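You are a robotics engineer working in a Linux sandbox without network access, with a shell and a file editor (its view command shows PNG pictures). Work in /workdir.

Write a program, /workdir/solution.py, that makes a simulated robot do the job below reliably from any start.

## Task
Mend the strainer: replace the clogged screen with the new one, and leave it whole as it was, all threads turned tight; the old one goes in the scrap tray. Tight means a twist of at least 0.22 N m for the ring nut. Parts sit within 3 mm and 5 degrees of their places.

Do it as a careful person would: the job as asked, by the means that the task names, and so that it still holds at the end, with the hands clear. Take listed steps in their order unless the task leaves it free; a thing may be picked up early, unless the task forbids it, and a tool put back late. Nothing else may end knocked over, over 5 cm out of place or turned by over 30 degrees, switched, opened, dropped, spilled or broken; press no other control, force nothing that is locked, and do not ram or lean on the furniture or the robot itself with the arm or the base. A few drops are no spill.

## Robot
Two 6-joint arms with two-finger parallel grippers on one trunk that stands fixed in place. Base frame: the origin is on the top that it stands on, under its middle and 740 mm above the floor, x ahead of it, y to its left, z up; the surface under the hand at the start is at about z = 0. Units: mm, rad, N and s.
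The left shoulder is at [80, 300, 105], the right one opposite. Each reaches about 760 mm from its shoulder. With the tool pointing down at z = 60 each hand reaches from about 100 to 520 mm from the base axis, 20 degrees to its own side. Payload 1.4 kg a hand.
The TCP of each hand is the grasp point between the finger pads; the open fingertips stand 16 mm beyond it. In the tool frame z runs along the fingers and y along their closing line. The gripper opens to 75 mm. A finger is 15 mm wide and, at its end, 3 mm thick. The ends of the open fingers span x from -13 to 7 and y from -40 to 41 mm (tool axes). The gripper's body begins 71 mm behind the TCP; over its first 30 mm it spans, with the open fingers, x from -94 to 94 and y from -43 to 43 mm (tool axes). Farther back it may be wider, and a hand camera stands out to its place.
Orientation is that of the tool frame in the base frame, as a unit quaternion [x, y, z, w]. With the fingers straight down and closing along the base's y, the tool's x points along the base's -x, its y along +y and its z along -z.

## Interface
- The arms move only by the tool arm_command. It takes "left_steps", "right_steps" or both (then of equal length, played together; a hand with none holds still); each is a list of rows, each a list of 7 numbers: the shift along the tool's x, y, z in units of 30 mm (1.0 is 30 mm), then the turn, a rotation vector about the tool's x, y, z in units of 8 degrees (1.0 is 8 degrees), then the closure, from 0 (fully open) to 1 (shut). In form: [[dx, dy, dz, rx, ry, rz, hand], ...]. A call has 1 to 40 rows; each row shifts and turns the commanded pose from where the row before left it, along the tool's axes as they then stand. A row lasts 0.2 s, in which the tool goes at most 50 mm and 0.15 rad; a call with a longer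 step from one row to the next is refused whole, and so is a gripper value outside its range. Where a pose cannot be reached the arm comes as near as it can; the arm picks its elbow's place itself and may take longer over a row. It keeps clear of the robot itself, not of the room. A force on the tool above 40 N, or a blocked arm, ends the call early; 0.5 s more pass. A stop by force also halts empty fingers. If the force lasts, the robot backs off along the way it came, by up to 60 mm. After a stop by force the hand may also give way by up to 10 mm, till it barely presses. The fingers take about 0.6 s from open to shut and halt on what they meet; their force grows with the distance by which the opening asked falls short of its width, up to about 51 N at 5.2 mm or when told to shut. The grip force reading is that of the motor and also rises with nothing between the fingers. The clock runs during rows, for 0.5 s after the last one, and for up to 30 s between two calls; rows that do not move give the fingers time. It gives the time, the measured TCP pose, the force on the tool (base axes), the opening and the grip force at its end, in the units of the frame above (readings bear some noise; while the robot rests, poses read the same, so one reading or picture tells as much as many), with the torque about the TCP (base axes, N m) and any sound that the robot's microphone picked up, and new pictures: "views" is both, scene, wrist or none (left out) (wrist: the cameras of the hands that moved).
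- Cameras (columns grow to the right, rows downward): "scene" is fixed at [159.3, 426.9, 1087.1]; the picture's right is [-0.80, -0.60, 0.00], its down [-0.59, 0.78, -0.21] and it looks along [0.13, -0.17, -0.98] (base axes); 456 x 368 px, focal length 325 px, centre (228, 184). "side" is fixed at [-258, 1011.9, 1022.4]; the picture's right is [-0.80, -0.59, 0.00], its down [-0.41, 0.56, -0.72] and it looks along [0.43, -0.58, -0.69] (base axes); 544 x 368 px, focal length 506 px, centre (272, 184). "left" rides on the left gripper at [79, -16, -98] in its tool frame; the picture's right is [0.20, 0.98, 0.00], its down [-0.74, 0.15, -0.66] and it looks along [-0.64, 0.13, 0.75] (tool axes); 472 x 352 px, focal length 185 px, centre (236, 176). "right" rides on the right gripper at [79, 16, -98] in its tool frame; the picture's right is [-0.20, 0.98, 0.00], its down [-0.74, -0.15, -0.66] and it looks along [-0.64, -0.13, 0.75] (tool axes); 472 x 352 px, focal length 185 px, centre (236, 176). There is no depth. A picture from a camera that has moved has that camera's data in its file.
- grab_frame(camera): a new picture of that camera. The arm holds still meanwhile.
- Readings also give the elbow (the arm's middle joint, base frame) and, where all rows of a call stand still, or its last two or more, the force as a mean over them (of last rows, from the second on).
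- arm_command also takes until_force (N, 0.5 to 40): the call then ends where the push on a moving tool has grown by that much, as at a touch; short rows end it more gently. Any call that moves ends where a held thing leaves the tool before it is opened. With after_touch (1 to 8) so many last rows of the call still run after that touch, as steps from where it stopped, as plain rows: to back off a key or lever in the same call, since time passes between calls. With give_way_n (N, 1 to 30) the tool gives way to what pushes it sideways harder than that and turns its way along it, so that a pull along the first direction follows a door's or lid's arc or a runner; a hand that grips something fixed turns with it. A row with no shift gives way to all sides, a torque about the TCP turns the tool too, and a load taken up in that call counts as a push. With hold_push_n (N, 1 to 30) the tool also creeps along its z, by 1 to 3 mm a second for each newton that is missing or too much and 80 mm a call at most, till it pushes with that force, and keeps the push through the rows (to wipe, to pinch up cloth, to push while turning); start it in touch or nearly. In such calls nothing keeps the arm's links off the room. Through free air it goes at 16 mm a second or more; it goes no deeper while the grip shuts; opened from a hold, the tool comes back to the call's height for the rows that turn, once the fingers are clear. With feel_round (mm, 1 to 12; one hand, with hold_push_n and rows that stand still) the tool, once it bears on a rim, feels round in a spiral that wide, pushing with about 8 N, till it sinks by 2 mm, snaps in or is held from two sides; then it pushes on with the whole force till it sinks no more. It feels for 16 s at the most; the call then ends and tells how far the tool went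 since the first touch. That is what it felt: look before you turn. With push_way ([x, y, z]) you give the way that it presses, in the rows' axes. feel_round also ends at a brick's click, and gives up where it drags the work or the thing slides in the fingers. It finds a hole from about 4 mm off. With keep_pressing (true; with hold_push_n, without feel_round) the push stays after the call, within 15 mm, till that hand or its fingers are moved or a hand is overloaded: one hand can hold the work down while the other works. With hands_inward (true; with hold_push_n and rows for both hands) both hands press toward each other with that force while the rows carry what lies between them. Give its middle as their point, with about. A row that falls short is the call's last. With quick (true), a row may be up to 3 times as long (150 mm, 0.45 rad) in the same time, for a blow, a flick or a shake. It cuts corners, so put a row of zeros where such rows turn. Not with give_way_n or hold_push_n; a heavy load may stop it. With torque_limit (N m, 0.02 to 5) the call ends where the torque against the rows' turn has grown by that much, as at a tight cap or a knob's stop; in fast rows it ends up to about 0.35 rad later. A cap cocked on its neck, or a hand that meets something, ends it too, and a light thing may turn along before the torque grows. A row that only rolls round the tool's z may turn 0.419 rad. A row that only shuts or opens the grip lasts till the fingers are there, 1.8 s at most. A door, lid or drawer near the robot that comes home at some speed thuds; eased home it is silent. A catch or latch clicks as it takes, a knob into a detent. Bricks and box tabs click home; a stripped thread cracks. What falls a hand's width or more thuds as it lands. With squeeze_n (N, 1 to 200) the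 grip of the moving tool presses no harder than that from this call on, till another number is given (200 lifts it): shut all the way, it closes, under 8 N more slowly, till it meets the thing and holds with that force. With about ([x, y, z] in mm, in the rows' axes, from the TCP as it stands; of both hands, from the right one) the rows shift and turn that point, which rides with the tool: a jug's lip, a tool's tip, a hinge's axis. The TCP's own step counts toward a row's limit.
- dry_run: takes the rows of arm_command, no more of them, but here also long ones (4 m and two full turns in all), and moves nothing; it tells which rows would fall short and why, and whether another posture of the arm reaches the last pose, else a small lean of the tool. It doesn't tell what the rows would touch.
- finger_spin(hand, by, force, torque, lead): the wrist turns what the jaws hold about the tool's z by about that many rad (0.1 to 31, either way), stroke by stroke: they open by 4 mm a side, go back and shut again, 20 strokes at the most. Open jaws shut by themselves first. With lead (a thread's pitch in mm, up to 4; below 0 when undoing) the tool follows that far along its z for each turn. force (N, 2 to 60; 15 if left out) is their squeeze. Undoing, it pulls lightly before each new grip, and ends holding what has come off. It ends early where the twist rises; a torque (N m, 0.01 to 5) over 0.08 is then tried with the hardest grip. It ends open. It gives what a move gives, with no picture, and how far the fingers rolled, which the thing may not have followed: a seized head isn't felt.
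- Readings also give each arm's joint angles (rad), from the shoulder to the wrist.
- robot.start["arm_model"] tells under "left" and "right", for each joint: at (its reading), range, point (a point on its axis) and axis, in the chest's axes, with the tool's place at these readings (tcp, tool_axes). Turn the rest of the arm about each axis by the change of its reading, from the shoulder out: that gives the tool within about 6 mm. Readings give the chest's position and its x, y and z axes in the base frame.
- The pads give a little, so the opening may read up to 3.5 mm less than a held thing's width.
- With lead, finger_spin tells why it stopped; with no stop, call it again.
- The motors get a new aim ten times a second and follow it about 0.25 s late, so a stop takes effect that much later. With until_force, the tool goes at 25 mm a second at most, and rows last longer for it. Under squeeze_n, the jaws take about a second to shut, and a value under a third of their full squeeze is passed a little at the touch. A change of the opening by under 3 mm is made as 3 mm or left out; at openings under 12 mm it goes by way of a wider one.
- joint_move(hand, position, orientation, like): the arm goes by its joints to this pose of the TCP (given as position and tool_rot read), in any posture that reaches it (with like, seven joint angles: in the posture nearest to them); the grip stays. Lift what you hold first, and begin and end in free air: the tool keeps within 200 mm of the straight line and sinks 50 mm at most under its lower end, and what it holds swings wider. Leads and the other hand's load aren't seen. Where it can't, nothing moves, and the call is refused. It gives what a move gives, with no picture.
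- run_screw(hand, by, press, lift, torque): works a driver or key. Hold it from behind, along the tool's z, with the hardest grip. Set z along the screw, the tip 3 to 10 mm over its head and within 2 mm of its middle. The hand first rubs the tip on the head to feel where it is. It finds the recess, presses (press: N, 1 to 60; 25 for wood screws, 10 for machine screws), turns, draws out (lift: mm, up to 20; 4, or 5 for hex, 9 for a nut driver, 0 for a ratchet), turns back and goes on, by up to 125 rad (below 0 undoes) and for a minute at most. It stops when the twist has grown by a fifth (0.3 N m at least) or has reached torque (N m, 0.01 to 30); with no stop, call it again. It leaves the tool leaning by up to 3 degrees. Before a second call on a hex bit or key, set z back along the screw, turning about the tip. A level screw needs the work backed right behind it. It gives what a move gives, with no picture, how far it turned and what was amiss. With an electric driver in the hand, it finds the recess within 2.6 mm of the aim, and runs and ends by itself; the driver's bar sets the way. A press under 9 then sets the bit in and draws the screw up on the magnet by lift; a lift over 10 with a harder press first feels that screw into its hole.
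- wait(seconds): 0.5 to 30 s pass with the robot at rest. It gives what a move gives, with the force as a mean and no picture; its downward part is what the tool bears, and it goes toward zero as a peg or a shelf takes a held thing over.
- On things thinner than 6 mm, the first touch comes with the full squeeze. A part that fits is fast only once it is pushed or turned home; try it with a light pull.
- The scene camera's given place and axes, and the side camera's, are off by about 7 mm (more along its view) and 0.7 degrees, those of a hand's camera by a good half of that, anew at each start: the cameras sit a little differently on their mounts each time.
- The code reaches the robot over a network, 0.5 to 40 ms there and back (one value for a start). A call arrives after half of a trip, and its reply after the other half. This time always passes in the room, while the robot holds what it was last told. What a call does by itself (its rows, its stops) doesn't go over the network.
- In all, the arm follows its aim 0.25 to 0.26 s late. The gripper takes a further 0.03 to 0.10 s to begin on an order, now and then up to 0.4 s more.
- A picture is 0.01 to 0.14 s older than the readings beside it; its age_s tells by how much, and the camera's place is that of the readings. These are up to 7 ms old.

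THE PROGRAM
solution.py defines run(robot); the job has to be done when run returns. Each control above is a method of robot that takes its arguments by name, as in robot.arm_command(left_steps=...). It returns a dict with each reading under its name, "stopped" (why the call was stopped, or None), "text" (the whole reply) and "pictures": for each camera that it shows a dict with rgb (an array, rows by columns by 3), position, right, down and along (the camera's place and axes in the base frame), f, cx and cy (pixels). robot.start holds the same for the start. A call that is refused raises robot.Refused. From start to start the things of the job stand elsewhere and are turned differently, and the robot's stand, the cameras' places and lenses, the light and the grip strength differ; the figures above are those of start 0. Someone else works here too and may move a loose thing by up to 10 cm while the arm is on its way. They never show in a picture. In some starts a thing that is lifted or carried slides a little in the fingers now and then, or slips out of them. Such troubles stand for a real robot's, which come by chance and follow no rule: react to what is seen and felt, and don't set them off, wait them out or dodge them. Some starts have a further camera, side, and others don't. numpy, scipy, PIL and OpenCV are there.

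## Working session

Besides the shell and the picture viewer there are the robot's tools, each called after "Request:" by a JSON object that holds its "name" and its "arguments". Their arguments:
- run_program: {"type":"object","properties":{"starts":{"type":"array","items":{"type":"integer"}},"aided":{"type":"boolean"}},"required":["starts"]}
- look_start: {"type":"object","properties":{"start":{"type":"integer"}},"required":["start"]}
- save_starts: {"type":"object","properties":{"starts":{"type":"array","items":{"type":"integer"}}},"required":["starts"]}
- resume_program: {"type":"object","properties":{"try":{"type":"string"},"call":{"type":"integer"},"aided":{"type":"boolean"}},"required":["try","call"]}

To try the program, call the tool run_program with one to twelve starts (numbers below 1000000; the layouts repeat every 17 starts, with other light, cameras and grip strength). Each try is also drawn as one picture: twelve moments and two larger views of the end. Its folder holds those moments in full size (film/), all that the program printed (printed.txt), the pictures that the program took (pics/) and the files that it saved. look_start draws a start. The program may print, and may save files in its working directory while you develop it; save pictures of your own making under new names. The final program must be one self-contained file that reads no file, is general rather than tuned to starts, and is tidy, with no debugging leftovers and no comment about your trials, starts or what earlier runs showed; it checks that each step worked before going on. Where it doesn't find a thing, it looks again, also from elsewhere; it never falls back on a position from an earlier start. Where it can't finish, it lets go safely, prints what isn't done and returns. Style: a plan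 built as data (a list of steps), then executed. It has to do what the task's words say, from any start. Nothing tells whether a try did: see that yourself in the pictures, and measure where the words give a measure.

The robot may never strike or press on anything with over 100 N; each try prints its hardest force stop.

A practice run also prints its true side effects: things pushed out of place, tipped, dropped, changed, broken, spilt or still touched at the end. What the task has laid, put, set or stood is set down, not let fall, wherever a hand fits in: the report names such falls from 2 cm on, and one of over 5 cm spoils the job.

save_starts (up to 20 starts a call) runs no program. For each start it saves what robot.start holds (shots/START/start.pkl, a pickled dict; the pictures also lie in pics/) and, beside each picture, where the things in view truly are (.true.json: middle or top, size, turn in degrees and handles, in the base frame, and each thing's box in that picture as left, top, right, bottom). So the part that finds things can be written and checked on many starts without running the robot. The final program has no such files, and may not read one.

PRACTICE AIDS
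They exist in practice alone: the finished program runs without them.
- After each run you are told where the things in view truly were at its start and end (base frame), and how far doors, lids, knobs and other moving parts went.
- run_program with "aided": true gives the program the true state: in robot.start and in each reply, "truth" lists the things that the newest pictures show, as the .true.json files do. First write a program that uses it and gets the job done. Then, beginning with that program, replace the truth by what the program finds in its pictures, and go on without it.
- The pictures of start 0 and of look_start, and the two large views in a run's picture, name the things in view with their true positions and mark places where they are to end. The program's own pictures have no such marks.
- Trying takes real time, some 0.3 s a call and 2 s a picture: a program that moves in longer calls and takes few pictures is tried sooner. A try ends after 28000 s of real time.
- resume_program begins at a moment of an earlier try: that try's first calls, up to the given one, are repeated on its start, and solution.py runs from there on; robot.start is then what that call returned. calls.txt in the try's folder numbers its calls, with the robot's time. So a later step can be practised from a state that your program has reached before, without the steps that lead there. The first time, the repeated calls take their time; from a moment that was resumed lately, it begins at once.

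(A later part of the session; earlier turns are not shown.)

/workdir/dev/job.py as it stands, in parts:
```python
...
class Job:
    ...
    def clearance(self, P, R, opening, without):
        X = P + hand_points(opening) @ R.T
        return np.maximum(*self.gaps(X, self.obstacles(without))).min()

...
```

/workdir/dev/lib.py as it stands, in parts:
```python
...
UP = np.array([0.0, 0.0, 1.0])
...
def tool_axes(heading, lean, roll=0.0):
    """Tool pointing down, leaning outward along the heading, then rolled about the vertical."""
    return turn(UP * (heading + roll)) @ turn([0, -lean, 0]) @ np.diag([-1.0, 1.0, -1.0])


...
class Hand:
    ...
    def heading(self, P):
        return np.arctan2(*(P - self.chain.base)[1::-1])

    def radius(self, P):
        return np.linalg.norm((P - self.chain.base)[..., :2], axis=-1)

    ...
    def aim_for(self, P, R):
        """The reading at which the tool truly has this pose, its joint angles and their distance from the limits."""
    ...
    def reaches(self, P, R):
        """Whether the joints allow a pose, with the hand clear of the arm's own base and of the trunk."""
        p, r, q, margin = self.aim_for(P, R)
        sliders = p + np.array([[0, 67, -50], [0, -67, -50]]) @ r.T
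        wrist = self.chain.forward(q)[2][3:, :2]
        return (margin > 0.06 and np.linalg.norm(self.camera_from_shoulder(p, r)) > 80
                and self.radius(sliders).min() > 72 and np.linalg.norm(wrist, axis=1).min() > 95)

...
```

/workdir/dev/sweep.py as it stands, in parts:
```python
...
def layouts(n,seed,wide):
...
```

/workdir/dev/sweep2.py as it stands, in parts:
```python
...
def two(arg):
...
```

```bash
cd /workdir/dev; sed -n 371,720p job.py
```

```text
            self.undo_nut()
            raise Trouble("the nut bound before it was home")

    # ------------------------------------------------------------ taking parts

    def holding_pose(self, foot, roll=0.0):
        """The pose that has the held part upright with its foot at a point."""
        _, offset, axis = self.places[self.held()]
        R = self.hand.axes_at(foot, lean_of(axis), roll)
        return foot - R @ offset, R

    def can_serve(self, foot, part, lean, roll=0.0):
        """Whether the hand reaches a standing part, and can lift it from there."""
        R = self.hand.axes_at(foot, lean, roll)
        return all(self.hand.reaches(foot + UP * (part.grip + z), R) for z in (0, part.lift))

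    def roll_at(self, foot, part, lean):
        """The least roll with which the hand can set a part down at a point, or None."""
        return next((roll for roll in self.ROLLS if self.can_serve(foot, part, lean, roll)), None)

    def choose_grip(self, part, foot, goal):
        """Lean and roll with which the hand has room at the part, and reaches the goal as well."""
        choices = []
        for roll in self.ROLLS:
            for lean in self.LEANS:
                room = self.clearance(foot + UP * part.grip, self.hand.axes_at(foot, lean, roll), FULL_OPENING, part)
                choices.append((-min(room, 15), len(choices), lean, roll))
        for turned in self.ROLLS:
            leans = [lean for lean in self.LEANS if self.can_serve(goal, part, lean, turned)]
            for _, _, lean, roll in sorted(choices):
                if lean in leans and self.can_serve(foot, part, lean, roll):
                    return lean, roll
        raise Trouble(f"the {part.name} is out of reach")

    def close_on(self, part):
        _, foot, axis = self.places[part]
        if abs(self.hand.shut(25) - part.width + 1) > 3.5:
            raise self.lost(part, "isn't between the fingers")
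        P, R = self.hand.pose()
        self.places[part] = Place("hand", (foot - P) @ R * [1, 0, 1], unit(axis @ R * [1, 0, 1]))

    def take_out(self, part, goal):
        foot = self.places[part].foot
        lean, roll = self.choose_grip(part, foot, goal)
        P, R = foot + UP * part.grip, self.hand.axes_at(foot, lean, roll)
        self.travel(self.centre + UP * 160, R)
        self.sight()
        self.move(P, R)
        self.hand.settle(P, R)
        self.close_on(part)
        self.move(P + UP * 24, R, step=4)
        for _ in range(4):
            if self.hand.pose()[0][2] > P[2] + 9:
                return self.move(P + UP * (90 if part is BOWL else 45), R, step=10)
            self.hand.nudge(UP * 6)
            self.check_hold()
        self.move(P, R)
        self.release("strainer")
        if part is BOWL:
            self.undo_nut()
        raise Trouble(f"the {part.name} was stuck in the strainer")

    def search(self, part):
        """Find a part that isn't where it was: in the strainer, in the tray or on the top."""
        last = self.places[part]
        self.come_over_strainer()
        if self.seated_height(part) is not None:
            return Place("strainer", self.centre + UP * part.seat, UP)
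        if part is OLD_SCREEN and self.tray_filled():
            return Place("tray", self.tray, UP)
        for view in self.overheads():
            for foot in sorted(self.patches(view, part), key=lambda p: np.linalg.norm(p - last.foot))[:3]:
                above = self.hand.eased(foot + UP * 150, self.hand.axes_at(foot, 0.3))
                if self.hand.reaches(*above):
                    self.places[part] = Place("lost", foot, UP)
                    self.travel(*above)
                    if self.spot(part):
                        return self.places[part]
        self.places[part] = last
        raise Trouble(f"the {part.name} isn't found within reach")

    def lying_grip(self, part, opening):
        """Pose in which to take a fallen part, and the tool's tilt; a screen may get either end for its foot."""
        hand, place = self.hand, self.places[part]
        ends = [place] if part is BOWL else [place, Place(place.kind, place.foot + place.axis * part.length, -place.axis)]
        ends.sort(key=lambda end: end.axis @ hand.pose()[1][:, 0])
        for tilt in (self.RAISING_LEAN - np.pi / 2, 0, 0.3, 0.6):
            for end in ends:
                P, R = end.foot + end.axis * part.grip, tool_axes(np.arctan2(*end.axis[1::-1]), tilt)
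                P[2] = np.clip(P[2], 19, 24)
                if all(hand.reaches(P + UP * z, R) for z in (0, 50)) and self.clearance(P, R, opening, part) > 0:
                    self.places[part] = end
                    return P, R, tilt
        raise Trouble(f"the {part.name} lies where it can't be gripped")

    def stand_up(self, part):
        """Stand a fallen part on a free place; if it lies the wrong way for that, lay it there crosswise."""
        hand, opening = self.hand, part.width + 30
        free = self.free_place(part, [self.RAISING_LEAN])
        P, R, tilt = self.lying_grip(part, opening)
        self.travel(P + UP * 50, R)
        if self.spot(part):
            P, R, tilt = self.lying_grip(part, opening)
            self.travel(P + UP * 50, R)
        hand.open(opening)
        self.move(P + UP * 8, R, step=12)
        hand.settle(P, R, within=2)
        self.close_on(part)
        self.move(P + UP * 45, R, step=10)
        if tilt < 0:
            return self.set_down(free)
        R = hand.axes_at(free, tilt, np.copysign(np.pi / 2, turn_between(R, hand.axes_at(P, tilt))[2]))
        self.travel(free + UP * (P[2] + 14), R)
        hand.settle(free + UP * P[2], R, within=2)
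        self.release("table")

    def approach(self, part, goal):
        """Go down on a part, looking at every stage; gives False if it has to be approached anew."""
        foot = self.places[part].foot * LEVEL
        R = self.hand.axes_at(foot, *self.choose_grip(part, foot, goal))
        self.travel(foot + UP * (part.grip + 75), R)
        for rise, slack in ((42, 30), (0, 12), (None, 6)):
            if not self.spot(part):
                raise self.lost(part, "isn't where it was seen")
            expected, (_, foot, axis) = foot, self.places[part]
            if axis[2] < 0.5:
                self.stand_up(part)
                return False
            if np.linalg.norm((foot - expected)[:2]) > slack:
                return False
            if rise is not None:
                self.move(foot + UP * (part.grip + rise), R)
            if not rise:
                self.hand.settle(foot + UP * part.grip, R, within=1.5)
        return True

    def pick_up(self, part, goal):
        for _ in range(6):
            self.withdraw()
            if self.approach(part, goal):
                self.close_on(part)
                P, R = self.hand.pose()
                return self.move(P + UP * 30, R, step=10)
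        raise Trouble(f"the {part.name} doesn't stay in one place")

    # ------------------------------------------------------------ setting parts down

    def foot_height(self):
        P, R = self.hand.pose()
        return (P + R @ self.places[self.held()].foot)[2]

    def lower(self, foot, roll=0.0, halt=-np.inf):
        """Lower the held part over a point till it bears on something or is down to halt; gives its foot's height."""
        P, _ = self.holding_pose(foot, roll)
        heights, steered = [self.foot_height()], np.zeros(3)
        while heights[-1] > foot[2] - 12 and len(heights) < 40:
            if heights[-1] < halt or len(heights) > 3 and heights[-3] - heights[-1] < 3:
                return heights[-1]
            steer = np.clip(steered + 0.6 * (P - self.hand.pose()[0]) * LEVEL, -6, 6) - steered
            steered += steer
            self.hand.nudge(steer - UP * 4)
            self.check_hold()
            heights.append(self.foot_height())
        raise Trouble(f"the {self.held().name} met nothing to stand on")

    def release(self, kind, opening=FULL_OPENING):
        part = self.held()
        P, R = self.hand.pose()
        _, foot, _ = self.places[part]
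        self.hand.nudge(UP * np.clip((self.hand.reading()[1] - self.hand.aim_p)[2] - 1, 0, 25), rest=0)
        self.check_hold()
        self.places[part] = Place(kind, self.centre + UP * part.seat if kind == "strainer" else (P + R @ foot) * LEVEL, UP)
        self.hand.open(opening)
        self.move(P + UP * (part.length - part.grip + 35), R, step=12)

    def withdraw(self):
        """Lift the hand clear, opening it first if it holds no part."""
        if self.hand.closure and self.held() is None:
            self.hand.open()
        P, R = self.hand.pose()
        beside, above = self.gaps(P + self.body() @ R.T, self.obstacles())
        rise = max(np.max(20 - above[beside < 25], initial=0), 120 - P[2])
        if rise > 0:
            self.hand.follow(self.hand.line(P + UP * rise, R, 15))

    def free_place(self, part, leans):
        """A bare place on the top near the strainer, with room for the hand."""
        X, bare = flatten(self.scene, self.bare, self.centre, 0, 420, 10)
        room = cv2.distanceTransform((bare > 0.5).astype(np.uint8), cv2.DIST_L2, 5).ravel() * 10
        X, idle = X.reshape(-1, 3), next(hand for hand in self.hands if hand is not self.hand)
        apart = self.gaps(X, self.obstacles(part))[0].min(1)
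        cost = (np.linalg.norm(X - self.centre, axis=1) + 0.5 * np.abs(self.hand.radius(X) - 300)
                - 3 * np.minimum(room, 90) - 3 * np.minimum(apart, 110))
        usable = np.flatnonzero((room > 45) & (apart > 55) & (np.abs(self.hand.radius(X) - 310) < 130)
                                & (np.linalg.norm(X, axis=1) > 180) & (idle.radius(X) > 260))
        for foot in X[usable[np.argsort(cost[usable])]]:
            for lean in leans:
                if (self.clearance(foot + UP * part.grip, self.hand.axes_at(foot, lean), FULL_OPENING, part) > 25
                        and self.can_serve(foot, part, lean)):
                    return foot
        raise Trouble("there is no free place on the top")

    def tray_place(self):
        """A place well inside the tray, on the arm's side."""
        axes = turn(UP * self.tray_yaw)
        inward = np.clip(self.hand.radius(self.tray) - 400, 0, 60) * unit((self.hand.chain.base - self.tray) * LEVEL)
        return self.tray + axes @ np.clip(inward @ axes, [-35, -12, 0], [35, 12, 0]) + UP * 4

    def set_down(self, foot):
        self.travel(*self.holding_pose(foot + UP * 40))
        if self.measure_hold(self.hand.look()):
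            self.move(*self.holding_pose(foot + UP * 18))
        self.lower(foot)
        self.release("table")

    def park(self, part):
        self.set_down(self.free_place(part, [lean_of(self.places[part].axis)]))
        if not self.spot(part):
            raise self.lost(part, "isn't where it was set down")

    def discard(self, part):
        for _ in range(3):
            foot = self.tray_place()
            roll = self.roll_at(foot, part, lean_of(self.places[part].axis)) or 0
            self.travel(*self.holding_pose(foot + UP * 60, roll))
            expected = self.tray
            self.keep_track()
            score, tray, yaw = find_tray(self.hand.look(), self.tray)
            if score > 0.75 and np.linalg.norm(tray - expected) > 25:
                self.tray, self.tray_yaw = tray, yaw
            if np.linalg.norm(self.tray - expected) < 15:
                break
        else:
            raise Trouble("the tray doesn't stay in one place")
        self.move(*self.holding_pose(foot + UP * 34, roll))
        if self.lower(foot, roll) > 28:
            raise Trouble(f"the {part.name} didn't reach the floor of the tray")
        self.release("tray", 55)
        if not self.tray_filled():
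            raise self.lost(part, "isn't seen in the tray")

    def aim_at_seat(self, height, roll):
        if not self.measure_hold(self.sight() or self.hand.look()):
            raise Trouble(f"the {self.held().name} can't be made out in the fingers")
        self.hand.settle(*self.holding_pose(self.centre + UP * height, roll))

    def fit(self, part):
        clear, near = (140, 80) if part is BOWL else (85, 70)
        roll = self.roll_at(self.centre + UP * part.seat, part, lean_of(self.places[part].axis)) or 0
        self.travel(*self.holding_pose(self.centre + UP * clear, roll))
        for offset in ((0, 0), (0, 0), (2.5, 0), (-2.5, 0), (0, 2.5), (0, -2.5)):
            seat = self.centre + [*offset, part.seat]
            self.aim_at_seat(clear, roll)
            if self.lower(seat, roll, halt=near) < near:
                self.aim_at_seat(self.foot_height(), roll)
                self.lower(seat, roll)
                self.hand.nudge(UP * -8)
                self.check_hold()
                if self.foot_height() < part.seat + 4.5:
                    break
            self.move(*self.holding_pose(self.centre + UP * clear, roll), step=8)
        else:
            raise Trouble(f"the {part.name} doesn't go home")
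        self.release("strainer")
        self.come_over_strainer()
        height = self.seated_height(part)
        if height is None:
            raise self.lost(part, "isn't seen in the strainer")
        if abs(height - (NUT_LOOSE - NUT_H if part is BOWL else part.seat)) > 3:
            raise Trouble(f"the {part.name} doesn't sit in its place")

    # ------------------------------------------------------------ the steps

    def bring(self, part, goal):
        """Take a part from wherever it is, and set it down on the table, in the tray or in the strainer."""
        if self.places[part].kind == "lost":
            self.places[part] = self.search(part)
        if self.places[part].kind == "tray":
            return
        if self.held() is None:
            self.keep_track()
            target = {"table": lambda: self.free_place(part, self.LEANS[:3]), "tray": self.tray_place,
                      "strainer": lambda: self.centre + UP * part.seat}[goal]()
            (self.take_out if self.places[part].kind == "strainer" else self.pick_up)(part, target)
        {"table": self.park, "tray": self.discard, "strainer": self.fit}[goal](part)

    def stand_clear(self):
        self.withdraw()
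        self.step_aside(self.hand)

    def empty_hand(self):
        self.check_hold()
        if self.held() is not None:
            self.park(self.held())

    def let_go(self):
        """Lower what is still held on to whatever is under it."""
        if self.held() is not None:
            P, R = self.hand.pose()
            self.lower((P + R @ self.places[self.held()].foot) * LEVEL, turn_between(R, self.hand.axes_at(P, 0))[2])
            self.release("table")


PLAN = [
    ("find the strainer, the tray and the new screen", Job.survey, ()),
    ("measure the arm against the strainer", Job.calibrate, ()),
    ("undo the ring nut", Job.undo_nut, ()),
    ("set the bowl and its nut aside", Job.bring, (BOWL, "table")),
    ("put the clogged screen in the scrap tray", Job.bring, (OLD_SCREEN, "tray")),
    ("fit the new screen", Job.bring, (NEW_SCREEN, "strainer")),
    ("put the bowl and its nut back", Job.bring, (BOWL, "strainer")),
    ("turn the ring nut tight", Job.tighten_nut, ()),
    ("take the hand away", Job.stand_clear, ()),
]
BEFORE_RETRY = [("set down what is held", Job.empty_hand, ()), ("lift the hand clear", Job.withdraw, ())]
ON_GIVING_UP = [("let go", Job.let_go, ()), ("take the hand away", Job.stand_clear, ())]
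ATTEMPTS = 5


def attempt(job, name, step, arguments):
    try:
        step(job, *arguments)
    except Trouble as trouble:
        print(f"{name}: {trouble}")
        return False
    return True


def run(robot):
    job = Job(robot)
    for index, step in enumerate(PLAN):
        for _ in range(ATTEMPTS):
            if attempt(job, *step):
                break
            for remedy in BEFORE_RETRY:
                attempt(job, *remedy)
        else:
            for remedy in ON_GIVING_UP:
                attempt(job, *remedy)
            print("Not done:", "; ".join(name for name, _, _ in PLAN[index:]))
            return
    print("The strainer is mended.")
```

```bash
cd /workdir/dev; cat sweep.py sweep2.py x10.py x5.py debug.py build.sh; nproc
```

```text
"""Offline kinematic sweep of the planner over synthetic layouts."""
import sys,pickle,io,contextlib,collections,numpy as np
from multiprocessing import Pool
import lib,vw
from lib import *
START=vw.shot(0)
class Fake:
    class Refused(Exception): pass
    def __init__(s):
        s.start=START; s.r=dict(START); s.notes=[]; s.job=None; s.step=''; s.width=None; s.rows=0
        s.ch={k:Chain(START,k) for k in ('left','right')}
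        s.st={k:[np.array(START[k+'_joint angles'])[s.ch[k].used],np.array(START[k+'_position'],float),Rotation.from_quat(START[k+'_tool_rot']).as_matrix()] for k in s.ch}
    def arm_command(s,**k):
        side='left' if 'left_steps' in k else 'right'; ch=s.ch[side]; q,p,R=s.st[side]; text=''
        H=[h for h in s.job.hands if h.side==side][0]
        for row in k[side+'_steps']:
            s.rows+=1
            p2=p+R@np.array(row[:3])*30; R2=R@turn(np.radians(8)*np.array(row[3:6]))
            q2,m=ch.inverse(p2,R2,q); why=None
            if m<0: why='limit'
            elif np.linalg.norm(H.camera_from_shoulder(p2,R2))<70: why='camera'
            elif H.radius(p2+np.array([[0,67,-50],[0,-67,-50]])@R2.T).min()<60: why='slider'
            elif np.linalg.norm(ch.forward(q2)[2][3:,:2],axis=1).min()<85: why='mast'
            if why:
                text='out of reach'; s.notes.append('%s:%s r%d z%d'%(s.step,why,H.radius(p2),p2[2])); break
            q,p,R=q2,p2,R2
            s.r[side+'_finger_gap']=75*(1-row[6]) if row[6]<1 else s.width
            s.job.collide(p,R,H)
        s.st[side]=[q,p,R]; full=np.array(s.r[side+'_joint angles'],float); full[ch.used]=q
        s.r={**s.r,side+'_joint angles':full,side+'_position':p,side+'_tool_rot':Rotation.from_matrix(R).as_quat(),'stopped':None,'text':text}
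        return s.r
def make(layout):
    C,yaw,T,S=layout
    class J(Job):
        target=None; top=NUT_TOP; n=0
        def collide(self,p,R,H):
            if self.centre is None or H is not self.hand: return
            X=p+self.body()@R.T
            if X[:,2].min()<-7: self.robot.notes.append(self.robot.step+':floor')
            for part,(kind,foot,axis) in self.places.items():
                if kind=='table' and part is not self.target:
                    d=np.linalg.norm((X-foot)[:,:2],axis=1)
                    if ((d<part.width/2+3)&(X[:,2]<part.length+3)).any() or (part is BOWL and ((d<32)&(X[:,2]<23)).any()): self.robot.notes.append('%s:hits %s'%(self.robot.step,part.name))
            X=p+hand_points(H.read('finger_gap'))@R.T
            if self.target is not None and self.places[self.target].kind=='table' and np.maximum(*self.gaps(X,self.obstacles(self.target))).min()<0: self.robot.notes.append(self.robot.step+':hits strainer/tray')
        def overhead(self):
            pic=dict(rgb=np.zeros((400,400,3)),f=1000/4,cx=200,cy=200,right=[1,0,0],down=[0,-1,0],along=[0,0,-1],position=[300,0,1000])
            v=View(pic); u=np.stack(np.meshgrid(np.arange(400),np.arange(400)),-1)+.5; X=v.at_height(u,0)
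            box=lambda c,h:(np.abs((X-c)@turn(UP*yaw))[...,:2]<h).all(-1)
            self.scene,self.bare=v,(X[...,0]>-40)&(X[...,0]<C[0]+170)&(np.abs(X[...,1]-C[1]+100)<560)&~box(C,PLATE[:2]+8)&~box(T,TRAY[:2]+8)&(np.linalg.norm(X-S,axis=-1)>25)&(np.linalg.norm(X,axis=-1)>60)&(np.linalg.norm(np.abs(X)-[60,300,0],axis=-1)>80)
            return v
        def patches(self,v,part): return [S] if part is NEW_SCREEN else []
        def keep_track(self): pass
        def sight(self,*a):
            self.hand.calibration.views.append(0); return View.__new__(View)
        def first_sight(self): return self.sight()
        def seated_height(self,part): return self.top-NUT_H if part is BOWL else part.seat
        def spot(self,part,*a): return True
        def measure_hold(self,view): return True
        def tray_filled(self): self.step_aside(self.hand); return True
        def grip_nut(self,sq): self.robot.width=57; self.n+=1; Job.grip_nut(self,sq)
        def nut_lifts(self): self.top=NUT_LOOSE; self.n=0; return Job.nut_lifts(self)
        def twist(self): return 1.0 if self.robot.step=='tighten_nut' and self.n>2 else 0
        def snug(self,f):
            if self.hand.nudge(np.zeros(3),UP*-0.15): pass
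            self.top=NUT_TOP; return True
        def stroke(self,top,rise,a,b,**o):
            r=Job.stroke(self,top,rise,a,b,**o); return None
        def undo_nut(self): self.top=76; Job.undo_nut(self)
        def close_on(self,part): self.robot.width=part.width-1; Job.close_on(self,part)
        def bring(self,part,goal): self.target=part; self.robot.step='%s>%s'%(part.name,goal); Job.bring(self,part,goal); self.target=None
        def lower(self,foot,roll=0.0,halt=-np.inf):
            self.hand.nudge(UP*(max(foot[2],halt-1)-self.foot_height())); self.hand.nudge(UP*0); return self.foot_height()
        def foot_height(self): return max(Job.foot_height(self),0)
    return J
def one(layout):
    C,yaw,T,S=layout
    lib.tray_floor=lambda *a:0; lib.find_strainer=lambda v:(2,C,yaw); lib.find_tray=lambda v,n=None:(1,T,yaw); Hand.look=lambda s:None
    rob=Fake(); job=rob.job=make(layout)(rob); fail=None
    for name,step,a in PLAN:
        rob.step=step.__name__
        try: getattr(job,step.__name__)(*a)
        except Trouble as e: fail='%s: %s'%(rob.step,e); break
    return layout,job.hand.side,fail,list(dict.fromkeys(rob.notes))
def layouts(n,seed,wide):
    rng=np.random.default_rng(seed); out=[]
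    while len(out)<n:
        C=np.array([rng.choice([150,200,250,300,350,400,450] if wide else [200,250,300,350]),rng.choice(np.arange(-100,451,50) if wide else np.arange(50,351,50)),0.])
        r=np.linalg.norm(np.abs(C)-[60,300,0])
        if not 135<r<460 or np.linalg.norm(C)<200: continue
        yaw=-np.pi/2; T=C+[0,-270,0]
        if np.linalg.norm(T)<150 or np.linalg.norm(np.abs(T)-[60,300,0])<150: continue
        S=C+[rng.uniform(-200,70),rng.uniform(-110,280),0]; d=np.abs(S-C)
        if (d[0]<64 and d[1]<105) or np.linalg.norm(d)>285 or np.linalg.norm(S)<170 or np.linalg.norm(np.abs(S)-[60,300,0])<135 or S[0]<90: continue
        out.append((C,yaw,T,S.round()))
    return out
if __name__=='__main__':
    L=layouts(int(sys.argv[1]),int(sys.argv[2]),int(sys.argv[3])); bad=0
    for (C,yaw,T,S),side,fail,notes in Pool(2).imap(one,L):
        if fail or notes: print(C[:2].astype(int),S[:2].astype(int),side[0],'r%d'%np.linalg.norm(np.abs(C)-[60,300,0]),fail or '',notes[:3]); bad+=bool(fail)
    print('failed',bad,'of',len(L))
"""Offline sweep of standing up a fallen new screen / bowl."""
from sweep import *
def two(arg):
    layout,seed=arg; C,yaw,T,S=layout; rng=np.random.default_rng(seed)
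    lib.tray_floor=lambda *a:0; lib.find_strainer=lambda v:(2,C,yaw); lib.find_tray=lambda v,n=None:(1,T,yaw); Hand.look=lambda s:None
    rob=Fake(); J=make(layout); log=[]
    class K(J):
        def release(self,kind,*a):
            P,R=self.hand.pose(); _,f,ax=self.places[part]; J.release(self,kind,*a)
            if (R@ax)[2]<0.5: self.places[part]=Place('table',P+R@f,R@ax); log.append('relay')
    job=rob.job=K(rob); job.survey(); part=NEW_SCREEN if seed%3 else BOWL
    job.places[OLD_SCREEN]=Place('tray',T,UP); job.places[NEW_SCREEN]=Place('strainer',C+UP*44,UP)
    job.places[BOWL]=Place('table',job.free_place(BOWL,job.LEANS[:3]),UP)
    while True:
        F=C+[*rng.uniform(-170,170,2),0]; a=turn(UP*rng.uniform(0,7))[:,0]
        if job.gaps(np.array([F+a*s for s in (0,39,78)]),job.obstacles(part))[0].min()>25 and F[0]<C[0]+100 and job.hand.radius(F)>130 and np.linalg.norm(F)>130: break
    job.places[part]=Place('table',F+UP*(29 if part is BOWL else 14),a); fail=None
    try: job.come_over_strainer(); job.bring(part,'strainer')
    except Trouble as e: fail=str(e)
    return 'r%d roll%d %s %s %s %s'%(job.hand.radius(F),(np.degrees(np.arctan2(a[1],a[0])-job.hand.heading(F))+180)%360-180,part.name,log,fail or '',list(dict.fromkeys(rob.notes))[:3]),fail,rob.notes,log
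if __name__=='__main__':
    R=Pool(2).map(two,[(l,k) for k,l in enumerate(layouts(int(sys.argv[1]),3,0))])
    for t,f,n,l in R:
        if f or n: print(t)
    print('failed',sum(bool(r[1]) for r in R),'relaid',sum(bool(r[3]) for r in R),'of',len(R))

import os
_plain = _run
def _after(name, when, action):
    f, done = getattr(Job, name), []
    def g(self, *a, **k):
        r = f(self, *a, **k)
        if not done and when(self, *a): done.append(1); log("** FAULT after", name); action(self, *a)
        return r
    setattr(Job, name, g)
def _before(name, when, action):
    f, done = getattr(Job, name), []
    def g(self, *a, **k):
        if not done and when(self, *a): done.append(1); log("** FAULT before", name); action(self, *a)
        return f(self, *a, **k)
    setattr(Job, name, g)
def _drop(j, *a):
    j.hand.open(); j.hand.nudge(UP * 90); j.hand.shut(25)
def _shift(part, d):
    def f(j, *a): j.places[part] = j.places[part]._replace(foot=j.places[part].foot + d)
    return f
def _right():
    f = Job.survey
    def survey(self): f(self); self.hand = self.hands[1]
    PLAN[0] = (PLAN[0][0], survey, ())
def _slide(part, kind, dz, tilt):
    f = Job.close_on; done = []
    def close_on(self, p):
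        if p is part and self.places[p].kind == kind and not done:
            done.append(1); log("** FAULT slide")
            P, R = self.hand.pose(); _, foot, axis = self.places[p]
            self.hand.nudge(UP * dz, R[:, 1] * tilt); self.hand.shut(25)
            self.places[p] = Place("hand", (foot - P) @ R * [1, 0, 1], unit(axis @ R * [1, 0, 1]))
        else: f(self, p)
    Job.close_on = close_on
def _slip_on_lift(part, kind, rise):
    def act(j, *a):
        if a[0] is part: j.hand.nudge(UP * rise); _drop(j)
    was = {}
    _before("close_on", lambda j, p: was.update(k=j.places[p].kind), None)
    _after("close_on", lambda j, p: p is part and was["k"] == kind, act)
def _tray(d):
    def act(j, *a): j.tray = j.tray + d; j.keep_track = lambda: None
    _before("discard", lambda j, p: True, act)
def _run(robot):
    s = int(os.getcwd().split("start")[-1].split("/")[0]) if "start" in os.getcwd() else -1
    if s < 0:
        c = {o["name"]: o["centre"] for o in robot.start["truth"] if "centre" in o}["screen"]
        s = min(LAYOUTS, key=lambda k: np.hypot(LAYOUTS[k][0] - c[0], LAYOUTS[k][1] - c[1]))
    FAULTS[s % 17]()
    _plain(robot)
LAYOUTS = {0:(351,609),1:(258,465),2:(285,219),3:(365,133),4:(246,191),5:(228,156),6:(302,438),7:(265,469),8:(375,291),9:(101,146),10:(225,97),11:(178,168),12:(235,153),13:(216,383),14:(281,480),15:(151,190),16:(343,569)}
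FAULTS = {
    2: _right, 4: _right, 5: _right,
    0: lambda: (_before("pick_up", lambda j, p, g: p is NEW_SCREEN, _shift(NEW_SCREEN, np.array([-70, -70, 0]))), _before("pick_up", lambda j, p, g: p is BOWL, _shift(BOWL, np.array([0, 95, 0])))),
    1: lambda: (_tray(np.array([-70, -60, 0])), _before("pick_up", lambda j, p, g: p is NEW_SCREEN, _shift(NEW_SCREEN, np.array([40, 90, 0])))),
    3: lambda: (_slip_on_lift(BOWL, "strainer", 25), _slip_on_lift(OLD_SCREEN, "strainer", 15)),
    6: lambda: (_slip_on_lift(NEW_SCREEN, "table", 8), _slip_on_lift(BOWL, "table", 12)),
    7: lambda: (_before("lower", lambda j, *a: j.held() is OLD_SCREEN, _drop), _after("aim_at_seat", lambda j, h, r: h < 75, lambda j, *a: (j.hand.nudge(UP * -12), _drop(j)))),
    8: lambda: (_slide(NEW_SCREEN, "table", 12, 0.15), _slide(BOWL, "table", 10, -0.12), _slide(OLD_SCREEN, "strainer", 10, 0.12)),
    10: lambda: (_slide(NEW_SCREEN, "table", 10, -0.17), _slide(BOWL, "strainer", 10, 0.15), _slide(BOWL, "table", 8, 0.15)),
    9: lambda: None, 13: lambda: None,
}

def _run(robot):
    job = Job(robot); rng = np.random.default_rng(int(robot.start["pictures"]["scene"]["rgb"].sum()))
    job.survey(); job.calibrate(); job.undo_nut(); H = job.hand; data = []
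    def drop(part, P, R):
        go = job.go
        def dropping(poses):
            k = int(rng.integers(1, len(poses)))
            aims = [H.aim_for(*p)[:2] for p in poses]
            real = robot.arm_command
            class Fake:
                def arm_command(self, left_steps, **o):
                    return real(left_steps=[r[:6] + [1.0 if i < k else 0.0] for i, r in enumerate(left_steps)], **o)
            H.robot = Fake(); H.play(aims, 3); H.robot = robot; H.closure = 0.0
        job.go = dropping; job.travel(P, R); job.go = go
        job.places[part] = Place("lost", P * LEVEL, UP); job.withdraw(); H.play([], rest=10)
    goal = job.free_place(BOWL, job.LEANS[:3]); job.take_out(BOWL, goal); drop(BOWL, *job.holding_pose(goal + UP * 40))
    goal = job.tray_place(); job.take_out(OLD_SCREEN, goal); drop(OLD_SCREEN, *job.holding_pose(goal + UP * 60))
    try:
        goal = job.centre + UP * 44; job.pick_up(NEW_SCREEN, goal); drop(NEW_SCREEN, *job.holding_pose(goal + UP * 41))
    except Trouble as e: print(e)
    job.step_aside(H); view = job.overhead(); truth = LOG[-1][3]["truth"]
    offset = job.centre - np.array([o for o in robot.start["truth"] if o["name"] == "ring nut"][0]["centre"]) * LEVEL
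    data.append(("scene", view.picture, view.R, view.t, truth, offset))
    print([(o["name"][:5], [int(v) for v in o["centre"]], o["tilt"]) for o in truth if o["name"] in ("screen", "strainer bowl", "ring nut", "clogged screen")])
    for o in truth:
        if o["name"] in ("screen", "strainer bowl", "clogged screen") and o["centre"][2] > -5:
            for roll, z in ((0, 150), (0.8, 120)):
                P = np.array(o["centre"]) * LEVEL + offset + UP * (z + (o["centre"][2] > 60) * 40)
                R = next((H.axes_at(P, l, roll) for l in (0.2, 0.35, 0.5, 0.65) if H.reaches(P, H.axes_at(P, l, roll))), None)
                if R is not None:
                    try: job.travel(P + UP * 30, R); job.move(P, R)
                    except Trouble: pass
                    v = H.look(); data.append((o["name"], v.picture, v.R, v.t, LOG[-1][3]["truth"], offset))
    pickle.dump((data, job.centre, job.yaw, job.tray, job.tray_yaw), open("drops.pkl", "wb"))


# ---- development logging (not part of the final program)
import pickle, functools, traceback, time
np.set_printoptions(suppress=True, linewidth=250, precision=1)
LOG = []
_out = open("log.txt", "w")
_depth = [0]
def log(*a):
    print(" " * _depth[0] + " ".join(str(x) for x in a), file=_out, flush=True)
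def _fmt(x):
    if isinstance(x, Part): return x.name
    if isinstance(x, Place): return "%s%s%s" % (x.kind, x.foot, np.degrees(x.axis))
    if isinstance(x, View): return "view"
    if isinstance(x, np.ndarray): return str(x) if x.ndim == 1 else "R"
    if isinstance(x, (float, np.floating)): return "%.2f" % x
    if isinstance(x, (tuple, list)): return "(" + ",".join(_fmt(v) for v in x[:8]) + ")"
    if isinstance(x, dict): return "{" + ",".join("%s:%s" % (_fmt(k), _fmt(v)) for k, v in x.items()) + "}"
    if isinstance(x, Hand): return x.side
    return str(x)
def _brief(r):
    return " ".join("%s%s y%s t%s" % (o["name"][:4], [int(v) for v in o["centre"]], int(o["yaw"]), o["tilt"]) for o in r.get("truth", []) if "centre" in o and o["name"] not in ("leaflet",))
JOB = []
def _wrap(name):
    f = getattr(Job, name)
    @functools.wraps(f)
    def g(self, *a, **k):
        JOB[:] = [self]; before = dict(self.places)
        log(">", name, *map(_fmt, a)); _depth[0] += 1
        try:
            r = f(self, *a, **k)
        except Trouble as e:
            log("! Trouble", e); raise
        finally:
            _depth[0] -= 1
        ch = {p: v for p, v in self.places.items() if before.get(p) is not v}
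        if r is not None or ch: log("<", name, _fmt(r), _fmt(ch) if ch else "")
        return r
    setattr(Job, name, g)
for _n in list(vars(Job)):
    if callable(getattr(Job, _n)) and _n not in ("__init__", "held", "obstacles", "body", "gaps", "clearance", "check_hold", "go", "move", "overheads", "overhead", "nut_pose", "stroke", "twist", "holding_pose", "can_serve", "foot_height", "grip_nut", "patches", "lost", "over_strainer") and not _n.startswith("_"):
        _wrap(_n)
for _P in (PLAN, BEFORE_RETRY, ON_GIVING_UP): _P[:] = [(n, getattr(Job, s.__name__), a) for n, s, a in _P]
_fc, _fp = fit_camera, fit_part
def fit_camera(*a, **k):
    r = _fc(*a, **k); log("  cam", r[0], _fmt(r[2])); return r
def fit_part(*a, **k):
    r = _fp(*a, **k); log("  part", r[0], np.degrees(r[1]), _fmt(r[2])); return r
class Recorder:
    def __init__(self, robot, fed=()):
        self.robot, self.start, self.Refused, self.fed = robot, robot.start, robot.Refused, list(fed)
    def __getattr__(self, name):
        def call(**k):
            r = self.fed.pop(0) if self.fed else dict(getattr(self.robot, name)(**k))
            LOG.append((name, {a: b for a, b in k.items() if "steps" not in a}, None, r))
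            if name == "grab_frame":
                log(len(LOG), "look", k["camera"], _brief(r))
            elif JOB:
                H = [h for h in JOB[0].hands if h.side + "_steps" in k][0]; old, H.reply = H.reply, r
                P, R = H.pose(); q, p, _ = H.reading(); H.reply = old
                log(len(LOG), "t%.0f" % r["clock"], "n%d" % len(k[H.side + "_steps"]), "P", P, "lag", p - H.aim_p, "F", r[H.side + "_force"], "Tz", r[H.side + "_ft_torque"][2], "gap", r[H.side + "_finger_gap"], r["stopped"] or "",
                    *[l for l in r["text"].split("\n") if not l.startswith(("left_", "right_", "clock", "chest", "left joints", "right joints", "taken", "stopped"))])
            return r
        return call
_run = run
REPLAY = None
def run(robot):
    rec = Recorder(robot)
    if REPLAY:
        start, L = pickle.load(open("/workdir/runs/%s/log.pkl" % REPLAY[0], "rb"))
        rec.start, rec.fed = start, [l[3] for l in L[:REPLAY[1]]]
    try:
        _run(rec)
    except Exception:
        log(traceback.format_exc()); print(traceback.format_exc()[-600:])
    finally:
        pickle.dump((dict(rec.start), LOG), open("log.pkl", "wb"))
#!/bin/bash
# ./build.sh [debug [RUNDIR N]]
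cd /workdir/dev
cat head.py core.py parts.py calib.py find.py arm.py job.py > lib.py
cp lib.py ../solution.py
if [ "$1" ]; then cat debug.py >> ../solution.py; fi
if [ "$2" ]; then echo "REPLAY = ('$2', $3)" >> ../solution.py; fi
python -m py_compile ../solution.py && wc -l lib.py
2
```

```bash
cd /workdir/dev; sed -i 's/job.places\[part\]=Place(.table.,F+UP/job.top=NUT_LOOSE; job.places[part]=Place("table",F+UP/' sweep2.py; ./build.sh; time python sweep2.py 60
```

```text
1403 lib.py
r470 roll60 bowl ['relay', 'relay', 'relay', 'relay', 'relay', 'relay'] the bowl doesn't stay in one place []
r200 roll23 new screen [] the new screen lies where it can't be gripped []
r195 roll-174 new screen [] the arm fell short ['new screen>strainer:slider r136 z80']
r184 roll-170 bowl [] the bowl lies where it can't be gripped []
r395 roll-87 bowl ['relay', 'relay', 'relay', 'relay', 'relay', 'relay'] the bowl doesn't stay in one place []
r136 roll-115 bowl [] the bowl lies where it can't be gripped []
r267 roll-139 bowl [] the bowl lies where it can't be gripped []
r280 roll-22 new screen [] the new screen lies where it can't be gripped []
r374 roll11 bowl ['relay', 'relay', 'relay', 'relay', 'relay', 'relay'] the bowl doesn't stay in one place []
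r146 roll144 new screen [] the new screen lies where it can't be gripped []
r346 roll-153 bowl [] the bowl lies where it can't be gripped []
r424 roll63 new screen [] the arm fell short ['new screen>strainer:limit r427 z116']
r357 roll-12 bowl ['relay', 'relay', 'relay', 'relay', 'relay', 'relay'] the bowl doesn't stay in one place []
failed 13 relaid 32 of 60
real	0m38.890s
user	1m14.626s
sys	0m1.238s
```

```bash
cd /workdir/dev; cat > t_ly.py <<'EOF'
from sweep2 import *
import sweep2
orig=Job.lying_grip
def lg(self,part,opening):
    hand,place=self.hand,self.places[part]
    P=place.foot+place.axis*part.grip; P[2]=np.clip(P[2],19,24)
    roll=(np.degrees(np.arctan2(*place.axis[1::-1])-hand.heading(P))+180)%360-180
    out=[]
    for tilt in (-0.6,0,0.3,0.6):
        R=tool_axes(np.arctan2(*place.axis[1::-1]),tilt)
        out.append((tilt,[round(hand.aim_for(P+UP*z,R)[3],2) for z in (0,50)],[hand.reaches(P+UP*z,R) for z in (0,50)],round(self.clearance(P,R,opening,part))))
    print('  r%d roll%d'%(hand.radius(P),roll),place.axis.round(2),out)
    return orig(self,part,opening)
Job.lying_grip=lg
L=layouts(60,3,0)
for k in range(0,60,3):
    buf=io.StringIO()
    with contextlib.redirect_stdout(buf): r=two((L[k],k))
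    if r[1] and 'stay' in r[1]: print(r[0]); print('\n'.join(buf.getvalue().split('\n')[:5]))
EOF
python t_ly.py
```

```text
r470 roll60 bowl ['relay', 'relay', 'relay', 'relay', 'relay', 'relay'] the bowl doesn't stay in one place []
  r497 roll55 [0.96 0.28 0.  ] [(-0.6, [-1.0, -1.0], [False, False], 50), (0, [-1.0, -1.0], [False, False], 31), (0.3, [np.float64(0.37), np.float64(0.13)], [np.True_, np.True_], 18), (0.6, [np.float64(0.7), np.float64(0.52)], [np.True_, np.True_], -5)]
  r497 roll55 [0.96 0.28 0.  ] [(-0.6, [-1.0, -1.0], [False, False], 50), (0, [-1.0, -1.0], [False, False], 31), (0.3, [np.float64(0.37), np.float64(0.13)], [np.True_, np.True_], 18), (0.6, [np.float64(0.7), np.float64(0.52)], [np.True_, np.True_], -5)]
  r300 roll90 [0.87 0.5  0.  ] [(-0.6, [np.float64(0.51), np.float64(0.32)], [np.True_, np.True_], -9), (0, [np.float64(0.61), np.float64(0.41)], [np.True_, np.True_], 23), (0.3, [np.float64(0.46), np.float64(0.39)], [np.True_, np.True_], 46), (0.6, [np.float64(0.26), np.float64(0.26)], [np.True_, np.True_], 72)]
  r300 roll90 [0.87 0.5  0.  ] [(-0.6, [np.float64(0.51), np.float64(0.32)], [np.True_, np.True_], -9), (0, [np.float64(0.61), np.float64(0.41)], [np.True_, np.True_], 23), (0.3, [np.float64(0.46), np.float64(0.39)], [np.True_, np.True_], 46), (0.6, [np.float64(0.26), np.float64(0.26)], [np.True_, np.True_], 72)]
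  r300 roll90 [0.87 0.5  0.  ] [(-0.6, [np.float64(0.51), np.float64(0.32)], [np.True_, np.True_], -9), (0, [np.float64(0.61), np.float64(0.41)], [np.True_, np.True_], 23), (0.3, [np.float64(0.46), np.float64(0.39)], [np.True_, np.True_], 46), (0.6, [np.float64(0.26), np.float64(0.26)], [np.True_, np.True_], 72)]
r395 roll-87 bowl ['relay', 'relay', 'relay', 'relay', 'relay', 'relay'] the bowl doesn't stay in one place []
  r400 roll-80 [ 0.25 -0.97  0.  ] [(-0.6, [np.float64(0.19), np.float64(0.03)], [np.True_, np.False_], 31), (0, [np.float64(0.45), np.float64(0.27)], [np.True_, np.True_], 18), (0.3, [np.float64(0.51), np.float64(0.32)], [np.True_, np.True_], 11), (0.6, [np.float64(0.51), np.float64(0.33)], [np.True_, np.True_], 8)]
  r400 roll-80 [ 0.25 -0.97  0.  ] [(-0.6, [np.float64(0.19), np.float64(0.03)], [np.True_, np.False_], 31), (0, [np.float64(0.45), np.float64(0.27)], [np.True_, np.True_], 18), (0.3, [np.float64(0.51), np.float64(0.32)], [np.True_, np.True_], 11), (0.6, [np.float64(0.51), np.float64(0.33)], [np.True_, np.True_], 8)]
  r318 roll-90 [ 0.72 -0.69 -0.  ] [(-0.6, [np.float64(0.49), np.float64(0.31)], [np.True_, np.True_], -9), (0, [np.float64(0.59), np.float64(0.4)], [np.True_, np.True_], 49), (0.3, [np.float64(0.47), np.float64(0.37)], [np.True_, np.True_], 68), (0.6, [np.float64(0.27), np.float64(0.27)], [np.True_, np.True_], 86)]
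  r318 roll-90 [ 0.72 -0.69 -0.  ] [(-0.6, [np.float64(0.49), np.float64(0.31)], [np.True_, np.True_], -9), (0, [np.float64(0.59), np.float64(0.4)], [np.True_, np.True_], 49), (0.3, [np.float64(0.47), np.float64(0.37)], [np.True_, np.True_], 68), (0.6, [np.float64(0.27), np.float64(0.27)], [np.True_, np.True_], 86)]
  r318 roll-89 [ 0.72 -0.69  0.  ] [(-0.6, [np.float64(0.49), np.float64(0.31)], [np.True_, np.True_], -9), (0, [np.float64(0.59), np.float64(0.4)], [np.True_, np.True_], 49), (0.3, [np.float64(0.47), np.float64(0.37)], [np.True_, np.True_], 68), (0.6, [np.float64(0.27), np.float64(0.27)], [np.True_, np.True_], 86)]
r374 roll11 bowl ['relay', 'relay', 'relay', 'relay', 'relay', 'relay'] the bowl doesn't stay in one place []
  r424 roll10 [ 0.96 -0.27  0.  ] [(-0.6, [-1.0, -1.0], [False, False], 80), (0, [np.float64(0.27), np.float64(0.07)], [np.True_, np.True_], 31), (0.3, [np.float64(0.77), np.float64(0.58)], [np.True_, np.True_], 7), (0.6, [np.float64(1.1), np.float64(1.05)], [np.True_, np.True_], 0)]
  r424 roll10 [ 0.96 -0.27  0.  ] [(-0.6, [-1.0, -1.0], [False, False], 80), (0, [np.float64(0.27), np.float64(0.07)], [np.True_, np.True_], 31), (0.3, [np.float64(0.77), np.float64(0.58)], [np.True_, np.True_], 7), (0.6, [np.float64(1.1), np.float64(1.05)], [np.True_, np.True_], 0)]
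  r232 roll90 [ 0.9   0.43 -0.  ] [(-0.6, [np.float64(0.53), np.float64(0.33)], [np.True_, np.True_], -3), (0, [np.float64(0.63), np.float64(0.42)], [np.True_, np.True_], 31), (0.3, [np.float64(0.46), np.float64(0.38)], [np.True_, np.True_], 56), (0.6, [np.float64(0.2), np.float64(0.2)], [np.True_, np.True_], 85)]
  r232 roll90 [ 0.9   0.43 -0.  ] [(-0.6, [np.float64(0.53), np.float64(0.33)], [np.True_, np.True_], -3), (0, [np.float64(0.63), np.float64(0.42)], [np.True_, np.True_], 31), (0.3, [np.float64(0.46), np.float64(0.38)], [np.True_, np.True_], 56), (0.6, [np.float64(0.2), np.float64(0.2)], [np.True_, np.True_], 85)]
  r232 roll90 [ 0.9   0.43 -0.  ] [(-0.6, [np.float64(0.53), np.float64(0.33)], [np.True_, np.True_], -3), (0, [np.float64(0.63), np.float64(0.42)], [np.True_, np.True_], 31), (0.3, [np.float64(0.46), np.float64(0.38)], [np.True_, np.True_], 56), (0.6, [np.float64(0.2), np.float64(0.2)], [np.True_, np.True_], 85)]
r357 roll-12 bowl ['relay', 'relay', 'relay', 'relay', 'relay', 'relay'] the bowl doesn't stay in one place []
  r407 roll-11 [ 0.92 -0.38  0.  ] [(-0.6, [-1.0, -1.0], [False, False], 61), (0, [np.float64(0.34), np.float64(0.14)], [np.True_, np.True_], 5), (0.3, [np.float64(0.8), np.float64(0.61)], [np.True_, np.True_], -11), (0.6, [np.float64(1.03), np.float64(1.06)], [np.True_, np.True_], -24)]
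  r407 roll-11 [ 0.92 -0.38  0.  ] [(-0.6, [-1.0, -1.0], [False, False], 61), (0, [np.float64(0.34), np.float64(0.14)], [np.True_, np.True_], 5), (0.3, [np.float64(0.8), np.float64(0.61)], [np.True_, np.True_], -11), (0.6, [np.float64(1.03), np.float64(1.06)], [np.True_, np.True_], -24)]
  r300 roll-90 [ 0.5  -0.87 -0.  ] [(-0.6, [np.float64(0.51), np.float64(0.32)], [np.True_, np.True_], -8), (0, [np.float64(0.61), np.float64(0.41)], [np.True_, np.True_], 49), (0.3, [np.float64(0.46), np.float64(0.39)], [np.True_, np.True_], 68), (0.6, [np.float64(0.26), np.float64(0.26)], [np.True_, np.True_], 87)]
  r300 roll-90 [ 0.5  -0.87 -0.  ] [(-0.6, [np.float64(0.51), np.float64(0.32)], [np.True_, np.True_], -8), (0, [np.float64(0.61), np.float64(0.41)], [np.True_, np.True_], 49), (0.3, [np.float64(0.46), np.float64(0.39)], [np.True_, np.True_], 68), (0.6, [np.float64(0.26), np.float64(0.26)], [np.True_, np.True_], 87)]
  r300 roll-89 [ 0.5  -0.87  0.  ] [(-0.6, [np.float64(0.51), np.float64(0.32)], [np.True_, np.True_], -8), (0, [np.float64(0.61), np.float64(0.41)], [np.True_, np.True_], 49), (0.3, [np.float64(0.46), np.float64(0.39)], [np.True_, np.True_], 68), (0.6, [np.float64(0.26), np.float64(0.26)], [np.True_, np.True_], 87)]
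```

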